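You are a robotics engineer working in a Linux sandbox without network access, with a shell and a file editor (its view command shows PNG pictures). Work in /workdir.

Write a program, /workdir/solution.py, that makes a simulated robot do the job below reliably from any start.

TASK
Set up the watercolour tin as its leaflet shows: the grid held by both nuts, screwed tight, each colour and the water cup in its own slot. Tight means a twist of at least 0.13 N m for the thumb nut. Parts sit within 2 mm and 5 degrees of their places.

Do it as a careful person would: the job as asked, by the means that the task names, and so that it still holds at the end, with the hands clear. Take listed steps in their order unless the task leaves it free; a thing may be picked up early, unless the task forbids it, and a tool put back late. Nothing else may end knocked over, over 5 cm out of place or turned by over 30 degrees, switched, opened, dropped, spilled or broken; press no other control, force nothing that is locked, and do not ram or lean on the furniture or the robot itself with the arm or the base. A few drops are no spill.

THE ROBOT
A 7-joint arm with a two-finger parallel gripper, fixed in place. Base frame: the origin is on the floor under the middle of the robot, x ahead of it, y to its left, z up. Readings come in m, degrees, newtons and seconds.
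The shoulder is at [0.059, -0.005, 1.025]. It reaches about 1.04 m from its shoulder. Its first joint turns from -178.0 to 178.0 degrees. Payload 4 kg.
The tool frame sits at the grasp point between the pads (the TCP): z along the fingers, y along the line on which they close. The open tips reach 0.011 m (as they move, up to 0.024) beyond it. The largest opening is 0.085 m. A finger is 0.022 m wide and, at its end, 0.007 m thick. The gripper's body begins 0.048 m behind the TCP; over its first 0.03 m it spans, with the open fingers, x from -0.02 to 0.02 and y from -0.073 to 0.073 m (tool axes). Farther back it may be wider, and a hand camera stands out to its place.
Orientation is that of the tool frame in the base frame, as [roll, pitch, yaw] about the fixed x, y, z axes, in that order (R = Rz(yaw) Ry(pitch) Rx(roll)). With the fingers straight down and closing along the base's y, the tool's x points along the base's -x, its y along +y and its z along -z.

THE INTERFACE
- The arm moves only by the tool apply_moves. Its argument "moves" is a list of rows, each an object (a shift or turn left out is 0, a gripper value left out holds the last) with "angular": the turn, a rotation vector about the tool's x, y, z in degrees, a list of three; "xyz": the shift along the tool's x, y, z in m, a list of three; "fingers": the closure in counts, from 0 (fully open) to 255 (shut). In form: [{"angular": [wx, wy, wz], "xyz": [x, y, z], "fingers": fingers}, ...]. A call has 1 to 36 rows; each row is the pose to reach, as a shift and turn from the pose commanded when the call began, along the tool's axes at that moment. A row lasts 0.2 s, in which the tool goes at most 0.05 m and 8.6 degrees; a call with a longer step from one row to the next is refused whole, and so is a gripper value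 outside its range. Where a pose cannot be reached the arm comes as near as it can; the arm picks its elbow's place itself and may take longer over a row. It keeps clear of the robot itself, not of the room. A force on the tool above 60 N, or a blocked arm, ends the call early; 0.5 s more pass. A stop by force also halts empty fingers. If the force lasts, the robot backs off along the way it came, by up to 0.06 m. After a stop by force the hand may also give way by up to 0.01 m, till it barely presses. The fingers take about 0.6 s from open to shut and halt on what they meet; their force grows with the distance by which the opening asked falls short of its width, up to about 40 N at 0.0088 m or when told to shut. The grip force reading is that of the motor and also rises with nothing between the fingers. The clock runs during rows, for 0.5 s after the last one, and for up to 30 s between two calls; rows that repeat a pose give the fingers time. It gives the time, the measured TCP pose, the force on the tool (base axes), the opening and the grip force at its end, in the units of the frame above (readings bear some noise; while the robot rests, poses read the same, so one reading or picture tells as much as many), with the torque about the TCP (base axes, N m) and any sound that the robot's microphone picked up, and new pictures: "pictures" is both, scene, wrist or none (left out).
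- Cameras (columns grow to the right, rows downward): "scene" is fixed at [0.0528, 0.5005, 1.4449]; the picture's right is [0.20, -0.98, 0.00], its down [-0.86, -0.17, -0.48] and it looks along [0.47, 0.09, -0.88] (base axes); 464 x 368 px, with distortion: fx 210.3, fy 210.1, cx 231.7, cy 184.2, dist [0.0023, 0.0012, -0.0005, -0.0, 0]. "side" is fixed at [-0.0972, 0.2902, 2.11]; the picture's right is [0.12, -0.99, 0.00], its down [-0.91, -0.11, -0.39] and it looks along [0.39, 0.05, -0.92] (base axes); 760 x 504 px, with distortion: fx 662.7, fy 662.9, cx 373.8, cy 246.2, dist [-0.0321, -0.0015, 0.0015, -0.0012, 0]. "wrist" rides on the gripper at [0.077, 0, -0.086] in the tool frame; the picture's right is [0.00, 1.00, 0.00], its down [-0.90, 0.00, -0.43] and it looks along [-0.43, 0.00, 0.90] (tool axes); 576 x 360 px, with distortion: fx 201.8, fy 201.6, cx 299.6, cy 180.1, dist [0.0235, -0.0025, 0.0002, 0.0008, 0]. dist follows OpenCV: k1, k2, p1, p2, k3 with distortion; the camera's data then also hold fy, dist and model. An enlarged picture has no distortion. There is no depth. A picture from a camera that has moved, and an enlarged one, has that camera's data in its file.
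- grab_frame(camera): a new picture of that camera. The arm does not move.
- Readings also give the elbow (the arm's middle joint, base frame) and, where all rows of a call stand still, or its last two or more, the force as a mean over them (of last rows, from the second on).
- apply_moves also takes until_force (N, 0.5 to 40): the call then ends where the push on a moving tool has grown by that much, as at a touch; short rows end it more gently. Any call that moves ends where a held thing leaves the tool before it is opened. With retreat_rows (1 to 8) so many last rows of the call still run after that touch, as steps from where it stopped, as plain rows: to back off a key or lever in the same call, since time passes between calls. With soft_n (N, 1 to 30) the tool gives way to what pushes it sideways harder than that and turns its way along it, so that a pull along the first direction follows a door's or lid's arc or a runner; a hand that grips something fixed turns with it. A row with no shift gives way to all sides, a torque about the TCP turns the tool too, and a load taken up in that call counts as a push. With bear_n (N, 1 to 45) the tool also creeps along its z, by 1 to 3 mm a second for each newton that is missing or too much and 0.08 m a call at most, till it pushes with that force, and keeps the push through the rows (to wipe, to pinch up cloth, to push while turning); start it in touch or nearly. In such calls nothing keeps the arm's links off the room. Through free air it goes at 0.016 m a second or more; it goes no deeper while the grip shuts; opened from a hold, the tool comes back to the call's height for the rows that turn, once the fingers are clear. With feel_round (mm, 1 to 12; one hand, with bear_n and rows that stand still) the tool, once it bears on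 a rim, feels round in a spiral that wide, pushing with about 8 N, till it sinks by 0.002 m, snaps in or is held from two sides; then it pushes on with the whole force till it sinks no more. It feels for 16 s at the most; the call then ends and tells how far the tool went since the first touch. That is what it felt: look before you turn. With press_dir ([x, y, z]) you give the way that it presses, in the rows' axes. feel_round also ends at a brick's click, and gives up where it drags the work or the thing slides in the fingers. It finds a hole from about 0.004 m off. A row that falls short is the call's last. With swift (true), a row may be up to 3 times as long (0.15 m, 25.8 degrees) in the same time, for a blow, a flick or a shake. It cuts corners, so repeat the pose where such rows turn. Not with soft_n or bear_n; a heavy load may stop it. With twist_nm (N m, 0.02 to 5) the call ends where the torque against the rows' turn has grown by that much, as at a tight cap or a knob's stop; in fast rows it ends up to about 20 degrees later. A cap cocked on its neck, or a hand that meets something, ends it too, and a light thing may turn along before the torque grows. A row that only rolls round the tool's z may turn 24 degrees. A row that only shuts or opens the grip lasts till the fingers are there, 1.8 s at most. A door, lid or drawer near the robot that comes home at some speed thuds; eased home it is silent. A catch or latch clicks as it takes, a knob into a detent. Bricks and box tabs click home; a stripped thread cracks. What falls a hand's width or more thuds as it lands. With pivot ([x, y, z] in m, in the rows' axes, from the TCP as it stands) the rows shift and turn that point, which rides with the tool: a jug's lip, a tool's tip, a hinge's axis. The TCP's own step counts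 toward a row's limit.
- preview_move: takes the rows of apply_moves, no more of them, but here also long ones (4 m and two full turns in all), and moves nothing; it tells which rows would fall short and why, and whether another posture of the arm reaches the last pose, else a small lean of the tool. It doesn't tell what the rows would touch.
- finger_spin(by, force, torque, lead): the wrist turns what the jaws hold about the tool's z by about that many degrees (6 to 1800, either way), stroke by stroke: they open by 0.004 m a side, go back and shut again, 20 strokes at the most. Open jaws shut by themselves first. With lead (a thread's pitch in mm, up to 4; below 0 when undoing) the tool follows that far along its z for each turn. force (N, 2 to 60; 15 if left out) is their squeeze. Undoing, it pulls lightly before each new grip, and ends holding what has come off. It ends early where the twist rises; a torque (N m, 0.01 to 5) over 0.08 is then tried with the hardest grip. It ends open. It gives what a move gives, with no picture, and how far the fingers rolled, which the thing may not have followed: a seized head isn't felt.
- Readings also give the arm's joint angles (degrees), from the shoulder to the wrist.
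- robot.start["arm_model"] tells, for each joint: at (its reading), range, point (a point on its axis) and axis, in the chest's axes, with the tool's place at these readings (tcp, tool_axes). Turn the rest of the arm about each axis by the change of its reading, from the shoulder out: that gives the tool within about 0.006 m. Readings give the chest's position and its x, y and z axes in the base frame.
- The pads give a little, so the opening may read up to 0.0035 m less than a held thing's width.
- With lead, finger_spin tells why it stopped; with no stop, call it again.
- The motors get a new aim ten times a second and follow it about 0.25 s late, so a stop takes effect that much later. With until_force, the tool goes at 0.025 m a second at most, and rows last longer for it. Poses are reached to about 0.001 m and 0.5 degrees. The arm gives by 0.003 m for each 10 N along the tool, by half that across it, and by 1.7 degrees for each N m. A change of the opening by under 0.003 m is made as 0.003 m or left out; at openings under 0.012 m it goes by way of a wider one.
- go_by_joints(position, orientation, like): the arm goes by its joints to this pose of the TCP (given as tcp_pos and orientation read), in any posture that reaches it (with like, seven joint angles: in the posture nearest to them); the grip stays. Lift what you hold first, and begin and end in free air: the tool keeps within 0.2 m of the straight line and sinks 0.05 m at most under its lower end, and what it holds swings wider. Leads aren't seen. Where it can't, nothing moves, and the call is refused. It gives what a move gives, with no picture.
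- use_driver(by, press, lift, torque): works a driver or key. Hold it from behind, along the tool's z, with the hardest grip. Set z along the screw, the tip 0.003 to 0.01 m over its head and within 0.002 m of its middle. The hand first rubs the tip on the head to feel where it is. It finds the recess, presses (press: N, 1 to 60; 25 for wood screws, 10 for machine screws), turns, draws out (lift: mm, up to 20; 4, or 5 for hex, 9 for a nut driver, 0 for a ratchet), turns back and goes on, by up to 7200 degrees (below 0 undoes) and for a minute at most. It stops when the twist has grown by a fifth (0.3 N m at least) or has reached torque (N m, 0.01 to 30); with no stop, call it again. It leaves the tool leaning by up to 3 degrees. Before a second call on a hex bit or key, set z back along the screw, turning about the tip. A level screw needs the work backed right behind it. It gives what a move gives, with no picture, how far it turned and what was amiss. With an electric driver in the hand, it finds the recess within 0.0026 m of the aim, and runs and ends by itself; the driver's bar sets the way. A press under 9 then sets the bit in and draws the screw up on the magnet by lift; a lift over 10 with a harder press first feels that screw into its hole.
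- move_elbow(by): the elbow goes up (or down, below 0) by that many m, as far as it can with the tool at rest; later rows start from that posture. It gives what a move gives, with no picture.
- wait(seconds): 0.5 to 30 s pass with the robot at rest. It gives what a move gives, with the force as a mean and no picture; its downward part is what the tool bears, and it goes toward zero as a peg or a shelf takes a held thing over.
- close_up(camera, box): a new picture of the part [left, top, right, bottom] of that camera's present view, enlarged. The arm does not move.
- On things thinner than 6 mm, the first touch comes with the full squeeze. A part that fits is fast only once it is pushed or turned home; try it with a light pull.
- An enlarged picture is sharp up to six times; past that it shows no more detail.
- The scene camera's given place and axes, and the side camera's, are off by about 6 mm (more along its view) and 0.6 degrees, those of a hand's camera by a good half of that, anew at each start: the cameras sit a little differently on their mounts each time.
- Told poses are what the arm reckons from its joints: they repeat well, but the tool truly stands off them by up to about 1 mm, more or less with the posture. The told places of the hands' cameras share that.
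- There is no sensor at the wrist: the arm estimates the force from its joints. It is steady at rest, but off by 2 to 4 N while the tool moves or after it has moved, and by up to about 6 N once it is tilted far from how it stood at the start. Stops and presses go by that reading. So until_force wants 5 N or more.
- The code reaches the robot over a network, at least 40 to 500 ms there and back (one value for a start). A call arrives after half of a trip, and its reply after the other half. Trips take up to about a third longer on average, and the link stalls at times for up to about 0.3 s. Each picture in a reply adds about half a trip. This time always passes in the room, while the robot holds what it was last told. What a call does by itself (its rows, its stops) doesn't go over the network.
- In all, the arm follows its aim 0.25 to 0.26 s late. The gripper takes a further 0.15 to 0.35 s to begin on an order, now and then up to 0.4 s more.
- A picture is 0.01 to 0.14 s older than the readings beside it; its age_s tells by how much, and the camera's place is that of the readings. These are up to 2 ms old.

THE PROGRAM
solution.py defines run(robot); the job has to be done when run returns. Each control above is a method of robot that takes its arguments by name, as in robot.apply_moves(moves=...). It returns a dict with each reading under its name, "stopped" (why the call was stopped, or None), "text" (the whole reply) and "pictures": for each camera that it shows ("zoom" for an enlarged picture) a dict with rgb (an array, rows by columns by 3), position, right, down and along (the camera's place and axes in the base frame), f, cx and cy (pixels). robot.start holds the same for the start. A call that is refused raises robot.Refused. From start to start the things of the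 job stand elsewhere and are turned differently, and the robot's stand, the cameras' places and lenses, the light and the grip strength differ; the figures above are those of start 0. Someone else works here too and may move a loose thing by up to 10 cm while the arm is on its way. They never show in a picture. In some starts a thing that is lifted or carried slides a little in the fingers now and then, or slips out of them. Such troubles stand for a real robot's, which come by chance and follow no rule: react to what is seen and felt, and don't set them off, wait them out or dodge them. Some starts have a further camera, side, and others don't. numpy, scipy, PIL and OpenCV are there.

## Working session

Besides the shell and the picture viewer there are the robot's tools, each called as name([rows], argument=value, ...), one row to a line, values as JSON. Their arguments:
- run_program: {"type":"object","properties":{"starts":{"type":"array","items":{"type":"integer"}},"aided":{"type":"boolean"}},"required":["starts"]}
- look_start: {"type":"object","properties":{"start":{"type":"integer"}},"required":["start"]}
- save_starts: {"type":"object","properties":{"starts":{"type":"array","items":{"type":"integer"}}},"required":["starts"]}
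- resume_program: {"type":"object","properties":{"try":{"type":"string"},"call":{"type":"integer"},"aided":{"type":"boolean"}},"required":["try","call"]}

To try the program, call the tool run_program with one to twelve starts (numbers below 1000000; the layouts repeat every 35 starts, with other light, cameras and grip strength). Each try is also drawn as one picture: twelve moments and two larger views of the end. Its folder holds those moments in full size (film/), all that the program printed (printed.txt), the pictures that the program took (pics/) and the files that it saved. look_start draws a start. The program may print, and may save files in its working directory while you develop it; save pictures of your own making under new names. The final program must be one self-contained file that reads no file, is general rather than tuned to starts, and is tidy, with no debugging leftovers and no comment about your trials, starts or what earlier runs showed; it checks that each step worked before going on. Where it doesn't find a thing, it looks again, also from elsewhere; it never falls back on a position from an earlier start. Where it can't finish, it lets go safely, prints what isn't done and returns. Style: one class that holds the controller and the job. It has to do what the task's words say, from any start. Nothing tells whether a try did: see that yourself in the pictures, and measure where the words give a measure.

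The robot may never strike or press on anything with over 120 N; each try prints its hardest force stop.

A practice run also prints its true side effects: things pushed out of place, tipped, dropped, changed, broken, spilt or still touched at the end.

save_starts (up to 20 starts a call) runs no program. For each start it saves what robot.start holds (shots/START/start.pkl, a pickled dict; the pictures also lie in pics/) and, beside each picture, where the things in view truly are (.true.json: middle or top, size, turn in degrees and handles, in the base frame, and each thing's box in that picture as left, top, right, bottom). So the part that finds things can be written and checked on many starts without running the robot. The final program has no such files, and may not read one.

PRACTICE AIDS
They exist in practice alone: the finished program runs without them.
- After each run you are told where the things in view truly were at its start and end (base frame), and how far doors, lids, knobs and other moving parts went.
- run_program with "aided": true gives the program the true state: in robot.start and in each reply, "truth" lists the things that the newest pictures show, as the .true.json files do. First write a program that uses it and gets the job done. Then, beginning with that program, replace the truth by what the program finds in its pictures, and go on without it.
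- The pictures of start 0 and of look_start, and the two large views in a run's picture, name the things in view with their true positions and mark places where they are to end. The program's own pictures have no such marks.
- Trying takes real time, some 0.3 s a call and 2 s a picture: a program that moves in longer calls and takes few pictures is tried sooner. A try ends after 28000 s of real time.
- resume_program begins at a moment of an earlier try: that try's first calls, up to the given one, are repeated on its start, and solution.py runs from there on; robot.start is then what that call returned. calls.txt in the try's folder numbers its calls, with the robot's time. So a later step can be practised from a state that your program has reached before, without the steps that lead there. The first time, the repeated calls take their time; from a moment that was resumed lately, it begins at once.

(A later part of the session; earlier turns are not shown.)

View /workdir/view/m1.png

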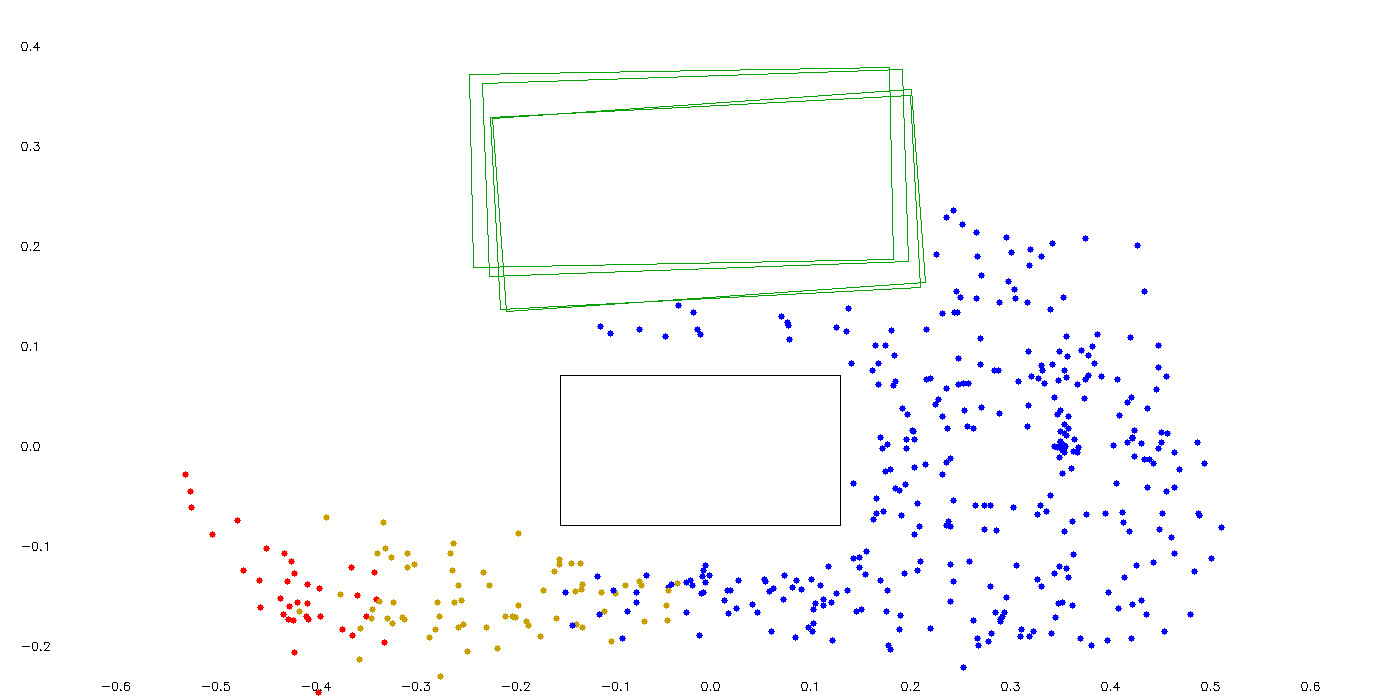

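```bash
cd /workdir && wc -l src/*.py && cat src/y_job.py | sed -n 1,420p
```

```text
  100 src/a_geom.py
  135 src/b_shapes.py
  129 src/c_fit.py
  183 src/d_find.py
   88 src/e_hand.py
   74 src/f_grip.py
  173 src/g_search.py
  679 src/y_job.py
    4 src/z_run.py
 1565 total


# ---------------------------------------------------------------- the controller and the job

SURE, LIKELY = 0.65, 0.5
TRIES = 6
NUT_TORQUE, NUT_PITCH, THREAD = 0.22, 1.0, STUD_TOP - FLOOR - PLATE


class Trouble(Exception):
    """A step did not work out."""


class TinSetter:
    def __init__(self, robot):
        self.robot = robot
        self.read(robot.start)
        joint = robot.start["arm_model"]["point"][1]
        self.shoulder = np.add(robot.start["chest position"], joint @ np.array(robot.start["chest axes"]))
        wide = view_of(robot.start["pictures"]["wrist"])
        self.lens = Rec(f=wide.f, centre=wide.centre, size=np.array(wide.rgb.shape[1::-1]),
                        pose=inverse(self.tool) @ wide.pose, calibrated=False)
        self.white = self.grounds = self.empty_grid = None
        self.tin = self.grid = self.leaflet = self.held = None
        self.boards, self.parts, self.failed_grips = [], [], []
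        self.placed, self.done = set(), set()

    # ------------------------------------------------------------ arm, fingers and camera

    def read(self, reply):
        self.reply, self.gap = reply, reply["finger_gap"]
        self.tool = shift(*reply["tcp_pos"])
        self.tool[:3, :3] = Rotation.from_euler("xyz", reply["orientation"], degrees=True).as_matrix()

    def send(self, poses, gap=None, **options):
        """Run a row for each pose, in as few calls as fit. False if the arm was stopped on the way."""
        while poses:
            count = 36 if len(poses) <= 36 else 20
            steps = [inverse(self.tool) @ pose for pose in poses[:count]]
            count = next((k for k, s in enumerate(steps) if k and np.linalg.norm(rotation_vector(s)) > 160), count)
            fingers = {} if gap is None else {"fingers": int(np.clip(round((OPEN - gap) * 3000), 0, 255))}
            rows = [dict(xyz=s[:3, 3].tolist(), angular=rotation_vector(s).tolist(), **fingers) for s in steps[:count]]
            self.read(self.robot.apply_moves(moves=rows, **options))
            poses = poses[count:]
            if self.held and self.gap < self.held.gap - 0.0025:
                name, self.held = self.held.model.name, None
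                raise Trouble(f"the {name} slipped out of the fingers")
            if self.reply["stopped"] or "stopped in row" in self.reply["text"]:
                return False
        return True

    def follow(self, path, gap=None):
        """Go along a path through free air and come to rest at its end."""
        self.send(path + path[-1:] * 2, gap)
        if not close_to(self.tool, path[-1], 0.006, 3):
            raise Trouble("the arm did not get to where it was sent")

    def move(self, goal, gap=None):
        self.follow(straight(self.tool, goal, self.shoulder, 0.02), gap)

    def feel(self, goal, force=6, step=0.002):
        """Go towards a pose gently, till something is touched. Gives the height that is left."""
        self.send(straight(self.tool, goal, self.shoulder, step), until_force=force)
        return self.tool[2, 3] - goal[2, 3]

    def set_gap(self, gap):
        self.send([self.tool] * 3, gap)

    def lift(self, height):
        self.send([raised(self.tool, share * height) for share in (0.08, 0.25, 0.5, 0.8, 1)])

    def travel(self, goal, gap=None, step=0.035):
        """Go to a pose by the first of several routes that keeps clear of everything known."""
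        points, obstacles = hand_points(round(self.gap, 3)), self.obstacles()
        if self.held:
            points = np.vstack([points, surface_points(body_of(self.held.model, self.held.pose), 0.012)])
        least = min(0.008, 0.8 * clearance(points, [self.tool, goal], obstacles))
        routes = []
        for rise, pull in ((0, 0), (0.04, 0), (0.04, 0.08), (0.1, 0.08), (0.1, 0.16), (0.2, 0.2)):
            stops = [self.tool] + [self.drawn_in(p, rise, pull) for p in (self.tool, goal) if rise] + [goal]
            path = [p for a, b in zip(stops, stops[1:]) for p in straight(a, b, self.shoulder, step)]
            routes.append((clearance(points, path, obstacles), path))
            if routes[-1][0] >= least:
                break
        self.follow(max(routes, key=lambda route: route[0])[1], gap)

    def drawn_in(self, pose, rise, pull):
        outward = (pose[:3, 3] - self.shoulder) * (1, 1, 0)
        pull = np.clip(np.linalg.norm(outward) - 0.36, 0, pull)
        return placed(pose, pose[:3, 3] + rise * Z - pull * unit(outward))

    def viewed(self, picture):
        view = view_of(picture)
        view.pose, view.white = self.tool @ self.lens.pose, self.white
        view.tool, view.gap, view.hand = self.tool, self.gap, gripper_blocks(self.gap, self.tool)
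        return view

    def look(self, point, span):
        """An enlarged picture from the hand's camera, span metres high at a point."""
        lens, local = self.lens, mapped(inverse(self.tool @ self.lens.pose), point)
        half = lens.size / 2 * np.clip(span * lens.f / local[2] / lens.size[1], 1 / 6, 0.95)
        middle = np.clip(pixels(lens, local), half, lens.size - half)
        box = np.r_[np.ceil(middle - half), np.floor(middle + half)].astype(int).tolist()
        return self.viewed(self.robot.close_up(camera="wrist", box=box)["pictures"]["zoom"])

    def overview(self):
        return self.viewed(self.robot.grab_frame(camera="wrist")["pictures"]["wrist"])

    def go_above(self, x, y, height, yaw=90, pitch=15):
        """Put the camera above a point given in the tin's axes, with the fingers open."""
        tool = self.tin @ pointing_down(yaw, pitch)
        self.travel(placed(tool, mapped(self.tin, (x, y, height)) - tool[:3, :3] @ self.lens.pose[:3, 3]), OPEN)

    def look_into_tin(self):
        self.go_above(0, 0, 0.24)
        return self.look(self.tin[:3, 3], 0.2)

    # ------------------------------------------------------------ what is in the way

    def placed_parts(self, but=None, margin=0.0):
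        return [body_of(PLACES[name].model, self.grid @ PLACES[name].pose, margin) for name in self.placed - {but}]

    def fixtures(self, ribs=True):
        """Table, boards, tin, grid and what is in it, as blocks."""
        solids = [block(self.tin @ shift(z=-0.1), (3, 3, 0.2)),
                  block(self.tin @ shift(z=FLOOR / 2), (0.28, 0.15, FLOOR))]
        for side in (1, -1):
            solids += [block(self.tin @ shift(side * 0.1385, 0, RIM / 2), (0.003, 0.15, RIM)),
                       block(self.tin @ shift(0, side * 0.0735, RIM / 2), (0.28, 0.003, RIM))]
        if self.grid is not None and not (self.held and self.held.model is GRID):
            solids.append(body_of(GRID, self.grid))
            solids += [block(self.grid @ rib.pose, 2 * rib.half) for rib in GRID.solids if ribs]
        return solids + self.boards + self.placed_parts()

    def obstacles(self, target=None):
        """Everything but the target. Unseen space to the left and right of the work counts as wall."""
        solids = self.fixtures(ribs=not (target and target.model is GRID))
        solids += [body_of(p.model, p.pose) for p in self.parts if p is not target]
        if self.leaflet is not None:
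            solids.append(block(self.leaflet @ LEAFLET.slab, (0.44, 0.3, 0.06)))
        for side in (1, -1):
            extent = max([0.42] + [side * mapped(inverse(self.tin), p.pose[:3, 3])[0] for p in self.parts])
            solids.append(block(self.tin @ shift(side * (extent + 0.32)), (0.4, 2, 2)))
        return solids

    def ground_at(self, point):
        """The height of whatever lies under a point; half-way up near an edge."""
        around, heights = point + 0.01 * spokes(8), np.full(8, self.tin[2, 3])
        for plate in self.boards + [body_of(GRID, self.grid)]:
            over = np.all(np.abs(mapped(plate.back, around))[:, :2] < plate.half[:2], axis=1)
            heights[over] = np.maximum(heights[over], plate.pose[2, 3] + plate.half[2])
        return heights.mean()

    # ------------------------------------------------------------ getting to know the table

    def face_tin(self):
        """Bring the arm into its working posture above the tin, looking round for it if need be."""
        tins = [find_tin(view_of(picture), self.shoulder) for picture in self.robot.start["pictures"].values()]
        bearings = [heading(tin[:3, 3] - self.shoulder) for tin in tins if tin is not None]
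        bearings += [heading(self.tool[:3, 3] - self.shoulder) + swing for swing in (0, 45, -45, 90, -90)]
        rise = self.shoulder[2] + 0.08 - self.tool[2, 3]
        self.send([self.drawn_in(self.tool, share * rise, share * 0.1) for share in np.linspace(0.125, 1, 8)], OPEN)
        for bearing in bearings:
            tool = placed(pointing_down(bearing, 20), self.shoulder + mapped(turn(Z, bearing), (0.39, 0, 0.08)))
            angles = Rotation.from_matrix(tool[:3, :3]).as_euler("xyz", degrees=True)
            try:
                self.read(self.robot.go_by_joints(position=tool[:3, 3].tolist(), orientation=angles.tolist(),
                                                  like=[float(bearing), 10, 0, 85, 0, 65, 0]))
            except self.robot.Refused:
                continue
            view = self.overview()
            self.tin = find_tin(view, self.shoulder)
            if self.tin is not None:
                floor = face_points((0.35, 0.17, 2 * FLOOR), 2, 1)
                self.white = np.median(face_colours(view, self.tin, floor, Z), axis=0)
                return
        raise Trouble("the tin is nowhere to be seen")

    def calibrate(self):
        """Find how the camera sits on the hand, from the tin seen from three sides and from the fingertips."""
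        views, tips = [], []
        for x, y, height, yaw, pitch in ((-0.08, -0.02, 0.2, 170, 0), (0.08, -0.02, 0.2, 10, 0),
                                         (0, 0.02, 0.22, 90, 30)):
            self.go_above(x, y, height, yaw, pitch)
            views.append(self.look(mapped(self.tin, (0.3 * x, 0, 0)), 1.15 * height))
        for gap in (OPEN, 0.035):
            self.set_gap(gap)
            tips.append(self.look(mapped(self.tool, (0, 0, tip_reach(gap) - 0.008)), 0.025 + gap / 2))
        values, score = calibration(views, tips, self.tin)
        self.note("calibrate", values, score, calibration_scene(views, tips, self.tin, values))
        if score < SURE:
            raise Trouble("the views of the tin do not agree")
        self.lens.pose, self.lens.calibrated = self.lens.pose @ nudged(np.eye(4), values[:6]), True
        self.tin = nudged(self.tin, values[6:])

    def map_table(self):
        """Find tin, grid, boards and leaflet from high above."""
        for x, y, height in ((0, -0.05, 0.46), (-0.15, -0.08, 0.42), (0.15, -0.08, 0.42)):
            self.go_above(x, y, height, pitch=18)
            view = self.overview()
            cover = view.hand + ([body_of(GRID, self.grid)] if "grid" in self.done else [])
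            tin = refined(view, TIN, self.tin, (4, 3, 2), cover, ON_TABLE)
            if agreement(view, TIN, tin, cover) < SURE:
                tin = find_tin(view, self.shoulder)
                if tin is None:
                    continue
                tin = placed(tin, ground_point(view, shown_at(view, tin[:3, 3]), self.tin[2, 3]))
                tin = refined(view, TIN, tin, (4, 3, 2), view.hand, ON_TABLE)
            grid = tin @ inverse(self.tin) @ self.grid if "grid" in self.done else find_grid(view, tin)
            self.tin, self.boards, self.leaflet = tin, find_boards(view, tin), find_leaflet(view, tin)
            self.note("map", view, grid)
            if grid is not None:
                self.grid, self.grounds = facing(grid, self.shoulder), ground_colours(view, tin)
                return
        raise Trouble("the tin or the grid is nowhere to be seen")

    def missing(self):
        """The kinds of part of which not all have been seen well."""
        seen = [p.model for p in self.parts if p.score > SURE] + [PLACES[name].model for name in self.placed]
        return [model for model in (PAN, CUP, NUT)
                if sum(m is model for m in seen) < sum(place.model is model for place in PLACES.values())]

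    def survey(self):
        """Find every loose thing anew: on the table and, if one is still lacking, in the tin."""
        self.map_table()
        self.parts = []
        for x, y in ((-0.36, -0.13), (0, -0.13), (0.33, -0.13), (0.33, 0.05), (0, 0.05), (-0.3, 0.03)):
            if self.missing():
                self.go_above(x, y, 0.38)
                view = self.look(mapped(self.tin, (x, y + 0.03, 0)), 0.37)
                known = [body_of(TIN, self.tin, 0.004), body_of(GRID, self.grid, 0.008)]
                known += [block(self.leaflet @ LEAFLET.slab, (0.44, 0.3, 0.05))] if self.leaflet is not None else []
                self.search(view, known, functools.partial(oddness, view, *self.grounds))
        if self.missing() and "grid" in self.done:
            view = self.look_into_tin()
            self.search(view, self.placed_parts(margin=0.004),
                        lambda scale, _: changes(view, self.grid, self.empty_grid, scale))

    def search(self, view, known, odd_pixels):
        """Have a close look at everything small and unknown that stands out in a picture."""
        ground = self.tin[2, 3]
        scale = view.f / (view.pose[2, 3] - ground) / 1000
        mask = covered(view, known + [body_of(p.model, p.pose, 0.006) for p in self.parts if p.score > SURE])
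        mask |= cv2.dilate(covered(view, view.hand).astype(np.uint8), np.ones((15, 15))) > 0
        odd = odd_pixels(scale, mask) * ~mask
        self.note("search", view, odd, scale)
        for uv in spots(odd, scale)[:16]:
            point = ground_point(view, uv, ground + 0.016)
            sure = [body_of(p.model, p.pose) for p in self.parts if p.score > SURE]
            if (self.missing() and in_picture(view, uv, 15) and np.linalg.norm((point - self.shoulder)[:2]) < 1
                    and all(distance_to(solid, point) > 0.006 for solid in sure)):
                close = self.look(point, 0.1)
                sighting = self.sight(close, point, self.ground_at(point))
                self.note("sighting", close, point, sighting)
                self.record(sighting)

    def sight(self, view, point, ground, models=(PAN, CUP, NUT), guess=None):
        """The part that shows near a point. Outside the tin, what it lies on tells how far away it is."""
        sighting = recognise(view, point, ground, models, view.hand, guess)
        if np.any(np.abs(mapped(inverse(self.tin), sighting.pose[:3, 3]))[:2] > TIN.size[:2] / 2):
            sighting.pose = rested(view, sighting, self.fixtures())
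        return sighting

    def record(self, sighting):
        """Add a part to the loose ones, unless it is a poor second sight of a known part or of a slot."""
        middle = sighting.pose[:3, 3]
        for name, place in PLACES.items():
            offset = np.linalg.norm((mapped(self.grid, place.pose[:3, 3]) - middle)[:2])
            if offset < 0.005 and (name in self.placed or sighting.pose[2, 2] < -0.9):
                return
        rivals = [p for p in self.parts if np.linalg.norm((p.pose[:3, 3] - middle)[:2]) < 0.017]
        if sighting.score > max([LIKELY] + [p.score for p in rivals]):
            self.parts = [p for p in self.parts if all(p is not rival for rival in rivals)] + [sighting]

    def choose(self, name):
        """The loose part that belongs in a place. The pans share out the colours among them."""
        found = sorted((p for p in self.parts if p.model is PLACES[name].model),
                       key=lambda p: 5 * max(SURE - p.score, 0) + np.linalg.norm((p.pose - self.tool)[:3, 3]))
        if name in PAINTS and found:
            names = [n for n in PAINTS if n not in self.placed]
            costs = [[paint_mismatch(p.paint, n) + 5 * max(SURE - p.score, 0) for n in names] for p in found]
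            found = [found[row] for row, column in zip(*linear_sum_assignment(costs)) if names[column] == name
                     and costs[row][column] < min(paint_mismatch(found[row].paint, n) for n in PAINTS) + 2]
        if not found:
            raise Trouble(f"the {name} is nowhere to be seen")
        return found[0]

    # ------------------------------------------------------------ taking and setting down

    def best_grip(self, part):
        """The cheapest grip that is in reach and clear of everything else, or None."""
        obstacles, best = self.obstacles(part), None
        grips = [g for g in (rib_grips(part.pose) if part.model is GRID else grips_for(part))
                 if in_reach(g.tool, self.shoulder) and in_reach(g.tool @ shift(z=-STAND_OFF), self.shoulder)]
        for grip in grips:
            grip.cost += 0.03 * np.linalg.norm(rotation_vector(inverse(self.tool) @ grip.tool))
            grip.cost += 0.2 * max(abs(lean_and_roll(grip.tool, self.shoulder)[1]) - 110, 0)
            grip.cost += 70 * sum(close_to(grip.tool, tool, 0.006, 12) for tool in self.failed_grips)
            grip.cost -= 10 * close_to(grip.tool @ shift(z=-STAND_OFF), self.tool, 0.012, 8)
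        for grip in sorted(grips, key=lambda g: g.cost):
            if best and grip.cost > best.cost:
                break
            across = 2 * np.abs(mapped(inverse(grip.tool) @ part.pose, corners(part.model))[:, 1]).max()
            grip.across = grip.width if part.model is GRID else across
            path = [grip.tool @ shift(z=-back) for back in (0, 0.012, 0.03, STAND_OFF)]
            closed = clearance(hand_points(grip.width), path[:1], obstacles)
            for spare in (0.014, 0.008, 0.005) if closed > 0.001 else ():
                opening = round(grip.across + spare, 3)
                room = min(clearance(hand_points(opening), path, obstacles), closed)
                cost = grip.cost + 6000 * max(0.003 - room, 0) + 0.4 / spare - 0.4 / 0.014
                if room > 0.001 and (best is None or cost < best.cost):
                    best = Rec(**{**vars(grip), "cost": cost, "opening": opening})
        return best

    def next_pick(self, name):
        """The part to pick up next and its grip: the one for this place, or a neighbour that is in its way."""
        wanted = self.choose(name)
        for part in sorted(self.parts, key=lambda p: np.linalg.norm(p.pose[:3, 3] - wanted.pose[:3, 3])):
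            grip = self.best_grip(part) if close_to(part.pose, wanted.pose, 0.08, 180) else None
            if grip:
                grip.final &= part is wanted
                return part, grip
        raise Trouble(f"there is no way to grip the {name}")

    def pinch(self, part, grip, squeeze):
        """Go down on a part from the stand-off, close the fingers on it and lift it."""
        self.move(grip.tool @ shift(z=-0.03), grip.opening)
        if self.feel(grip.tool, 8, 0.004) > 0.002:
            self.failed_grips.append(grip.tool)
            self.let_go(0)
            raise Trouble(f"the fingers met something above the {part.model.name}")
        self.set_gap(grip.width - squeeze)
        self.note("pinch", part, grip)
        if not grip.width - 0.003 < self.gap < grip.across + 0.002:
            self.failed_grips.append(grip.tool)
            self.let_go(max(grip.opening - self.gap, 0.004))
            raise Trouble(f"the fingers missed the {part.model.name}")
        hold = inverse(self.tool) @ part.pose
        hold = squared(part.model, hold) if grip.final or self.gap < grip.width + 0.0015 else hold
        self.held = Rec(model=part.model, pose=hold, gap=min(self.gap, grip.width))
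        self.parts = [p for p in self.parts if p is not part]
        self.lift(0.05)

    def let_go(self, spare, back=STAND_OFF):
        """Open the fingers a little and draw them back."""
        self.held = None
        if spare:
            self.set_gap(self.gap + spare)
        self.send([self.tool @ shift(z=-share * back) for share in (0.1, 0.35, 0.7, 1, 1)])

    def observe(self, part):
        """Bring a part's pose and colour up to date from where the hand is."""
        view = self.look(part.pose[:3, 3], 0.08)
        ground = max(lowest(part.model, part.pose), self.tin[2, 3])
        sighting = self.sight(view, part.pose[:3, 3], ground, (part.model,), part.pose)
        self.note("observe", part, sighting, view)
        if sighting.score < LIKELY:
            raise Trouble(f"the {part.model.name} is not where it was")
        part.pose, part.score = sighting.pose, sighting.score
        if part.model is PAN and sighting.paint.trust >= part.paint.trust:
            part.paint = sighting.paint

    def take(self, name):
        """Get a part into the hand, upright and square. One that lies badly is set down on a board first."""
        for _ in range(16):
            part, planned = self.next_pick(name)
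            self.travel(planned.tool @ shift(z=-STAND_OFF), planned.opening)
            self.observe(part)
            same, grip = self.next_pick(name)
            if same is part and close_to(grip.tool, planned.tool, 0.012, 16):
                self.pinch(part, grip, 0.006)
                if grip.final:
                    return
                part.pose = self.set_down()
                self.parts.append(part)
        raise Trouble(f"the {name} could not be taken upright")

    def parking_poses(self):
        """Tool poses that stand the held part on a board, as nearly upright as the hand can turn it; best first."""
        model, hold, options = self.held.model, self.held.pose, []
        pitch, points = release_pitch(hold)[0], hand_points(round(self.gap + 0.012, 3))
        obstacles, others = self.obstacles(), [body_of(p.model, p.pose) for p in self.parts]
        others += [body_of(TIN, self.tin), body_of(GRID, self.grid)]
        for board, x, y in itertools.product(self.boards, (-0.6, -0.2, 0.2, 0.6), (-0.55, 0, 0.55)):
            spot = mapped(board.pose, board.half * (x, y, 1))
            cost = 1000 * max(0.06 - min(distance_to(solid, spot) for solid in others), 0)
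            cost += 400 * max(abs(np.linalg.norm((spot - self.shoulder)[:2]) - 0.53) - 0.1, 0)
            cost += 20 * np.linalg.norm(spot - self.tool[:3, 3])
            for roll in (0, 45, -45, 90, -90):
                tool = pointing_down(heading(spot - self.shoulder) + roll, pitch)
                bottom = min(lowest(model, tool @ hold), mapped(tool, points)[:, 2].min() - 0.001)
                tool = placed(tool, spot - mapped(tool, hold[:3, 3]) * (1, 1, 0) - bottom * Z)
                if in_reach(tool, self.shoulder) and in_reach(raised(tool, 0.05), self.shoulder):
                    options.append((cost + 0.02 * abs(roll), tool))
        return (tool for _, tool in sorted(options, key=lambda option: option[0])
                if clearance(points, [raised(tool, 0.002), tool @ shift(z=-STAND_OFF)], obstacles) > 0.001)

    def set_down(self):
        """Put the held thing down, the grid where it came from and a part on a board. Gives its pose."""
        model, hold = self.held.model, self.held.pose
        tool = self.grid @ inverse(hold) if model is GRID else next(self.parking_poses(), None)
        if tool is None:
            raise Trouble("there is no free place to set a part down")
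        self.travel(raised(tool, 0.035))
        self.feel(raised(tool, 0.006), 8, 0.005)
        self.feel(raised(tool, -0.001))
        pose = self.tool @ hold
        self.let_go(0.012)
        self.note("set_down", model, pose)
        return pose if model is GRID else settled(model, pose, self.ground_at(pose[:3, 3]))

    def measure_hold(self, view):
        """Find how the held thing sits between the pads, where it may have slid or swung."""
        model, pads, fits = self.held.model, self.tool @ shift(z=tip_reach(self.gap) - 0.005), []
        reaches, spread = ((4, 3, 2, 1, 0.7), FREE) if model is GRID else ((2, 1.5, 1, 0.7, 0.5), (2, 2, 2, 3, 4, 3))
        for x, z, swing in itertools.product((0, 0.004, -0.004), (0, 0.004), (0, 10, -10)):
            guess = pads @ shift(x, 0, z) @ turn(Y, swing) @ inverse(pads) @ self.tool @ self.held.pose
            pose = refined(view, model, guess, reaches, view.hand, spread)
            fits.append((agreement(view, model, pose, view.hand) + 0.03 * (x == z == swing == 0), pose))
        score, pose = max(fits, key=lambda fit: fit[0])
```

```bash
cd /workdir && cat src/y_job.py | sed -n 420,680p; cat src/z_run.py
```

```text
        score, pose = max(fits, key=lambda fit: fit[0])
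        self.note("hold", inverse(self.tool) @ pose, score, view)
        if score < LIKELY:
            raise Trouble(f"the {model.name} does not sit in the fingers as it should")
        self.held.pose = inverse(self.tool) @ pose
        return body_of(model, pose, 0.001)

    # ------------------------------------------------------------ the grid

    def take_grid(self):
        part = Rec(model=GRID, pose=self.grid)
        for _ in range(3):
            planned = self.best_grip(part)
            if planned is None:
                break
            self.travel(planned.tool @ shift(z=-STAND_OFF), planned.opening)
            view = self.look(mapped(planned.tool, (0.02, 0, 0.03)), 0.15)
            self.grid = part.pose = refined(view, GRID, self.grid, (6, 4, 3, 2, 1, 1), view.hand, (8, 8, 8, 4, 4, 8))
            self.note("fit", "grid", view, [(GRID, self.grid, view.hand)])
            if agreement(view, GRID, self.grid, view.hand) < SURE:
                raise Trouble("the grid is not where it was")
            grip = self.best_grip(part)
            if grip and close_to(grip.tool, planned.tool, 0.012, 16):
                return self.pinch(part, grip, 0.01)
        raise Trouble("there is no way to grip the grid")

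    def grid_tool(self, height):
        """The tool pose that holds the grid over the studs, at a height above the tin's floor."""
        poses = [self.tin @ shift(z=FLOOR + height) @ turn(Z, half) @ inverse(self.held.pose) for half in (0, 180)]
        return min(poses, key=lambda pose: angle_between(pose[:3, 0], self.tool[:3, 0]))

    def aim_grid(self, height):
        """Hold the grid above the studs and measure both it and the tin."""
        self.move(self.grid_tool(height))
        view = self.look(mapped(self.tool, (0.04, 0, 0.035)), 0.15)
        cover = view.hand + [self.measure_hold(view)]
        tin = refined(view, TIN, self.tin, (3, 2, 1.5, 1, 0.7), cover, (2, 2, 1, 0.01, 0.01, 1))
        self.note("fit", "held grid", view, [(GRID, self.tool @ self.held.pose, view.hand), (TIN, tin, cover)])
        if agreement(view, TIN, tin, cover) < SURE:
            raise Trouble("the tin is not where it was")
        self.tin = tin

    def fit_grid(self):
        self.take_grid()
        self.travel(self.grid_tool(0.045), step=0.025)
        self.aim_grid(0.03)
        for offset in NUDGES:
            self.aim_grid(STUD_TOP)
            goal = self.tin @ shift(*offset) @ inverse(self.tin) @ self.grid_tool(0)
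            self.feel(raised(goal, STUD_TOP - FLOOR + 0.002))
            self.note("error", self.tin @ shift(z=FLOOR))
            left = self.feel(raised(goal, -0.003))
            self.note("error", self.tin @ shift(z=FLOOR))
            if left < 0.006:
                break
        else:
            raise Trouble("the grid does not go onto the studs")
        self.let_go(0.012)
        self.grid = self.tin @ shift(z=FLOOR)
        view = self.look_into_tin()
        grid = refined(view, GRID, self.grid, (4, 3, 2, 1, 1), view.hand)
        tin = refined(view, TIN, self.tin, (3, 2, 1.5, 1, 0.7), view.hand + [body_of(GRID, grid)], LEVEL)
        self.note("fit", "seated grid", view, [(GRID, grid, view.hand), (TIN, tin, view.hand)])
        self.note("pose", "grid in tin", inverse(tin) @ grid)
        if agreement(view, GRID, grid, view.hand) < SURE or not close_to(grid, tin @ shift(z=FLOOR), 0.004, 1.2):
            raise Trouble("the grid does not lie flat on the studs")
        self.follow_grid(view, view.hand)
        self.empty_grid, view.frame = view, self.grid

    def follow_grid(self, view, cover):
        """Bring the pose of the seated grid, and of the tin with it, up to date."""
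        cover = cover + self.placed_parts(margin=0.001)
        grid = refined(view, GRID, self.grid, (4, 3, 2, 1.5, 1, 0.7, 0.5), cover, (2, 2, 1, 0.01, 0.01, 1))
        self.note("grid", view, grid, cover)
        if agreement(view, GRID, grid, cover) < LIKELY:
            raise Trouble("the tin is not where it was")
        self.grid, self.tin = grid, raised(grid, self.tin[2, 3] - grid[2, 3])

    # ------------------------------------------------------------ nuts, pans and cup

    def seating_tool(self, name):
        """The tool pose that has the held part in its place."""
        place, hold = self.grid @ PLACES[name].pose, self.held.pose
        tool = self.grid @ pointing_down(0 if self.held.model is CUP else 90)
        if self.held.model is not NUT:
            tool = min((place @ turn(Z, half) @ inverse(hold) for half in (0, 180)),
                       key=lambda pose: angle_between(pose[:3, 0], tool[:3, 0]))
        return placed(tool, place[:3, 3] - tool[:3, :3] @ hold[:3, 3])

    def aim(self, name, height):
        """Hold the part above its place and measure both. Gives the tool pose that seats it."""
        for _ in range(3):
            goal = self.seating_tool(name)
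            self.move(raised(goal, height))
            view = self.look(mapped(self.tool, self.held.pose[:3, 3]) - 0.012 * Z, 0.08)
            self.follow_grid(view, view.hand + [self.measure_hold(view)])
            offset, tilt = (0.0015, 4) if self.held.model is NUT else (0.008, 8)
            if abs(self.held.pose[0, 3]) > offset or angle_between(self.held.pose[:3, 2], -Z) > tilt:
                raise Trouble(f"the {name} sits askew in the fingers")
            if close_to(goal, self.seating_tool(name), 0.004, 3):
                break
        return self.seating_tool(name)

    def offset_from_place(self, name, view):
        """Where a part shows at or above its place, in that place's axes; None if it doesn't."""
        model, place = PLACES[name].model, self.grid @ PLACES[name].pose
        cover = view.hand + [body_of(GRID, self.grid)] + self.placed_parts(but=name)
        poses = [refined(view, model, raised(place, rise), (2, 1.5, 1, 0.7, 0.5), cover, (2, 2, 3, 4, 4, 4))
                 for rise in (0, 0.003, 0.006)]
        best = max((judged(view, model, pose, cover) for pose in poses), key=lambda sighting: sighting.score)
        self.note("placed", name, view, best, cover, inverse(place) @ best.pose)
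        return inverse(place) @ best.pose if best.score > LIKELY else None

    def is_seated(self, name):
        offset = self.offset_from_place(name, self.look(mapped(self.grid, PLACES[name].pose[:3, 3]), 0.07))
        return (offset is not None and np.hypot(*offset[:2, 3]) < 0.003 and offset[2, 3] < 0.0048
                and angle_between(offset[:3, 2], Z) < 6)

    def fit_part(self, name):
        """Lower a pan or the cup into its slot."""
        self.take(name)
        self.travel(raised(self.seating_tool(name), 0.045))
        for offset in NUDGES:
            goal = self.aim(name, 0.026)
            goal = self.grid @ shift(*offset) @ inverse(self.grid) @ goal
            self.move(raised(goal, PLATE + 0.004))
            self.note("error", self.grid @ PLACES[name].pose)
            left = self.feel(raised(goal, 0.0015))
            self.note("error", self.grid @ PLACES[name].pose)
            if left < 0.002:
                break
        else:
            raise Trouble(f"the {name} does not go into its slot")
        self.let_go(0.005)
        if not self.is_seated(name):
            raise Trouble(f"the {name} does not sit in its slot")
        self.placed.add(name)

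    def spin(self, degrees):
        """Turn the nut between the fingers, then lift the hand and unwind the wrist. True if the nut got tight."""
        wrist = self.reply["joint angles"][-1]
        self.held = None
        self.read(self.robot.finger_spin(by=degrees, force=15, torque=NUT_TORQUE, lead=NUT_PITCH))
        self.note("spin")
        tight = "rose to the torque" in self.reply["text"]
        self.let_go(0, 0.025)
        winding = wrist - self.reply["joint angles"][-1]
        rolls = np.linspace(0, winding, int(abs(winding) / 8) + 2)[1:]
        self.follow([placed(turn(Z, roll) @ self.tool, self.tool[:3, 3]) for roll in rolls], 0.034)
        return tight

    def start_nut(self, name):
        """Stand a nut on its stud and give it its first turns. One that slides down the stud is turned over."""
        for _ in range(3):
            self.take(name)
            self.travel(raised(self.seating_tool(name), 0.045))
            goal = self.aim(name, 0.024)
            self.move(raised(goal, THREAD + 0.003))
            self.note("error", self.grid @ PLACES[name].pose)
            if self.feel(goal) > THREAD + 0.0005:
                self.note("error", self.grid @ PLACES[name].pose)
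                self.send([self.tool] * 3, bear_n=8, feel_round=2)
            self.note("error", self.grid @ PLACES[name].pose)
            if self.tool[2, 3] - goal[2, 3] > 0.0022:
                self.placed.add(name)
                self.spin(720)
                return
            self.held.pose = self.held.pose @ turn(X, 180)
            self.lift(0.04)
            self.parts.append(Rec(model=NUT, pose=self.set_down(), score=1.0))
        raise Trouble(f"the {name} does not take the thread")

    def fit_nut(self, name):
        """Run a nut down its stud till it is seen on the grid and has twice taken the full twist."""
        if name not in self.placed:
            self.start_nut(name)
        place, tight = PLACES[name].pose, 0
        grip = pointing_down(90) @ shift(z=NUT.tip_depth - tip_reach(NUT.size[0]))
        for _ in range(8):
            self.travel(raised(self.grid @ place @ grip, 0.025), 0.034)
            view = self.look(mapped(self.grid, place[:3, 3]), 0.08)
            self.follow_grid(view, view.hand + [body_of(NUT, raised(self.grid @ place, 0.006))])
            offset = self.offset_from_place(name, view)
            if offset is None or np.hypot(*offset[:2, 3]) > 0.004:
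                self.placed.remove(name)
                raise Trouble(f"the {name} is not on its stud")
            if tight >= 2 and offset[2, 3] < 0.0025:
                return
            tool = self.grid @ place @ shift(*offset[:2, 3], max(offset[2, 3], 0)) @ grip
            self.move(raised(tool, 0.012))
            if self.feel(tool, 8, 0.003) > 0.002:
                self.let_go(0)
                raise Trouble(f"the fingers met something above the {name}")
            tight = tight + 1 if self.spin(90 if tight else 1800) else 0
        raise Trouble(f"the {name} does not get tight")

    # ------------------------------------------------------------ the whole job

    def steps_left(self):
        return [name for name in ("grid", *PLACES) if name not in self.done]

    def take_stock(self):
        """Empty the hand and find everything anew."""
        if self.held:
            self.lift(0.03)
            self.set_down()
        if not self.lens.calibrated:
            self.face_tin()
            self.calibrate()
        self.survey()

    def inspect(self):
        """Look over the finished tin from above; a part that does not sit right is to be done again."""
        view = self.look_into_tin()
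        self.follow_grid(view, view.hand)
        self.go_above(0, 0, 0.19)
        amiss = [name for name in PLACES if not self.is_seated(name)]
        self.done -= set(amiss)
        self.placed -= {name for name in amiss if PLACES[name].model is not NUT}
        if amiss:
            raise Trouble("not seated: " + ", ".join(amiss))

    def work(self):
        """Do the leaflet's steps in their order; after a mishap, take stock and go on."""
        failures, unsure = collections.Counter(), True
        while self.steps_left() and failures[self.steps_left()[0]] < TRIES:
            name = self.steps_left()[0]
            try:
                if unsure:
                    self.take_stock()
                    unsure = False
                if name == "grid":
                    self.fit_grid()
                elif PLACES[name].model is NUT:
                    self.fit_nut(name)
                else:
                    self.fit_part(name)
                self.done.add(name)
                self.note("done", name)
                if not self.steps_left():
                    self.inspect()
            except (Trouble, self.robot.Refused) as trouble:
                print(f"Setback at the {name}: {trouble}.")
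                self.note("trouble", name, trouble)
                failures[name], unsure = failures[name] + 1, True
        if self.steps_left():
            self.give_up()
        else:
            print("The tin is set up.")

    def give_up(self):
        """Lower what is held till it touches, let go and lift the hand clear."""
        print("Not done:", ", ".join(self.steps_left()))
        try:
            if self.held:
                self.feel(raised(self.tool, self.tin[2, 3] - mapped(self.tool, self.held.pose[:3, 3])[2]))
                self.let_go(0.012)
            self.lift(0.08)
        except (Trouble, self.robot.Refused) as trouble:
            print(f"The hand may not be clear: {trouble}.")


def run(robot):
    TinSetter(robot).work()
```

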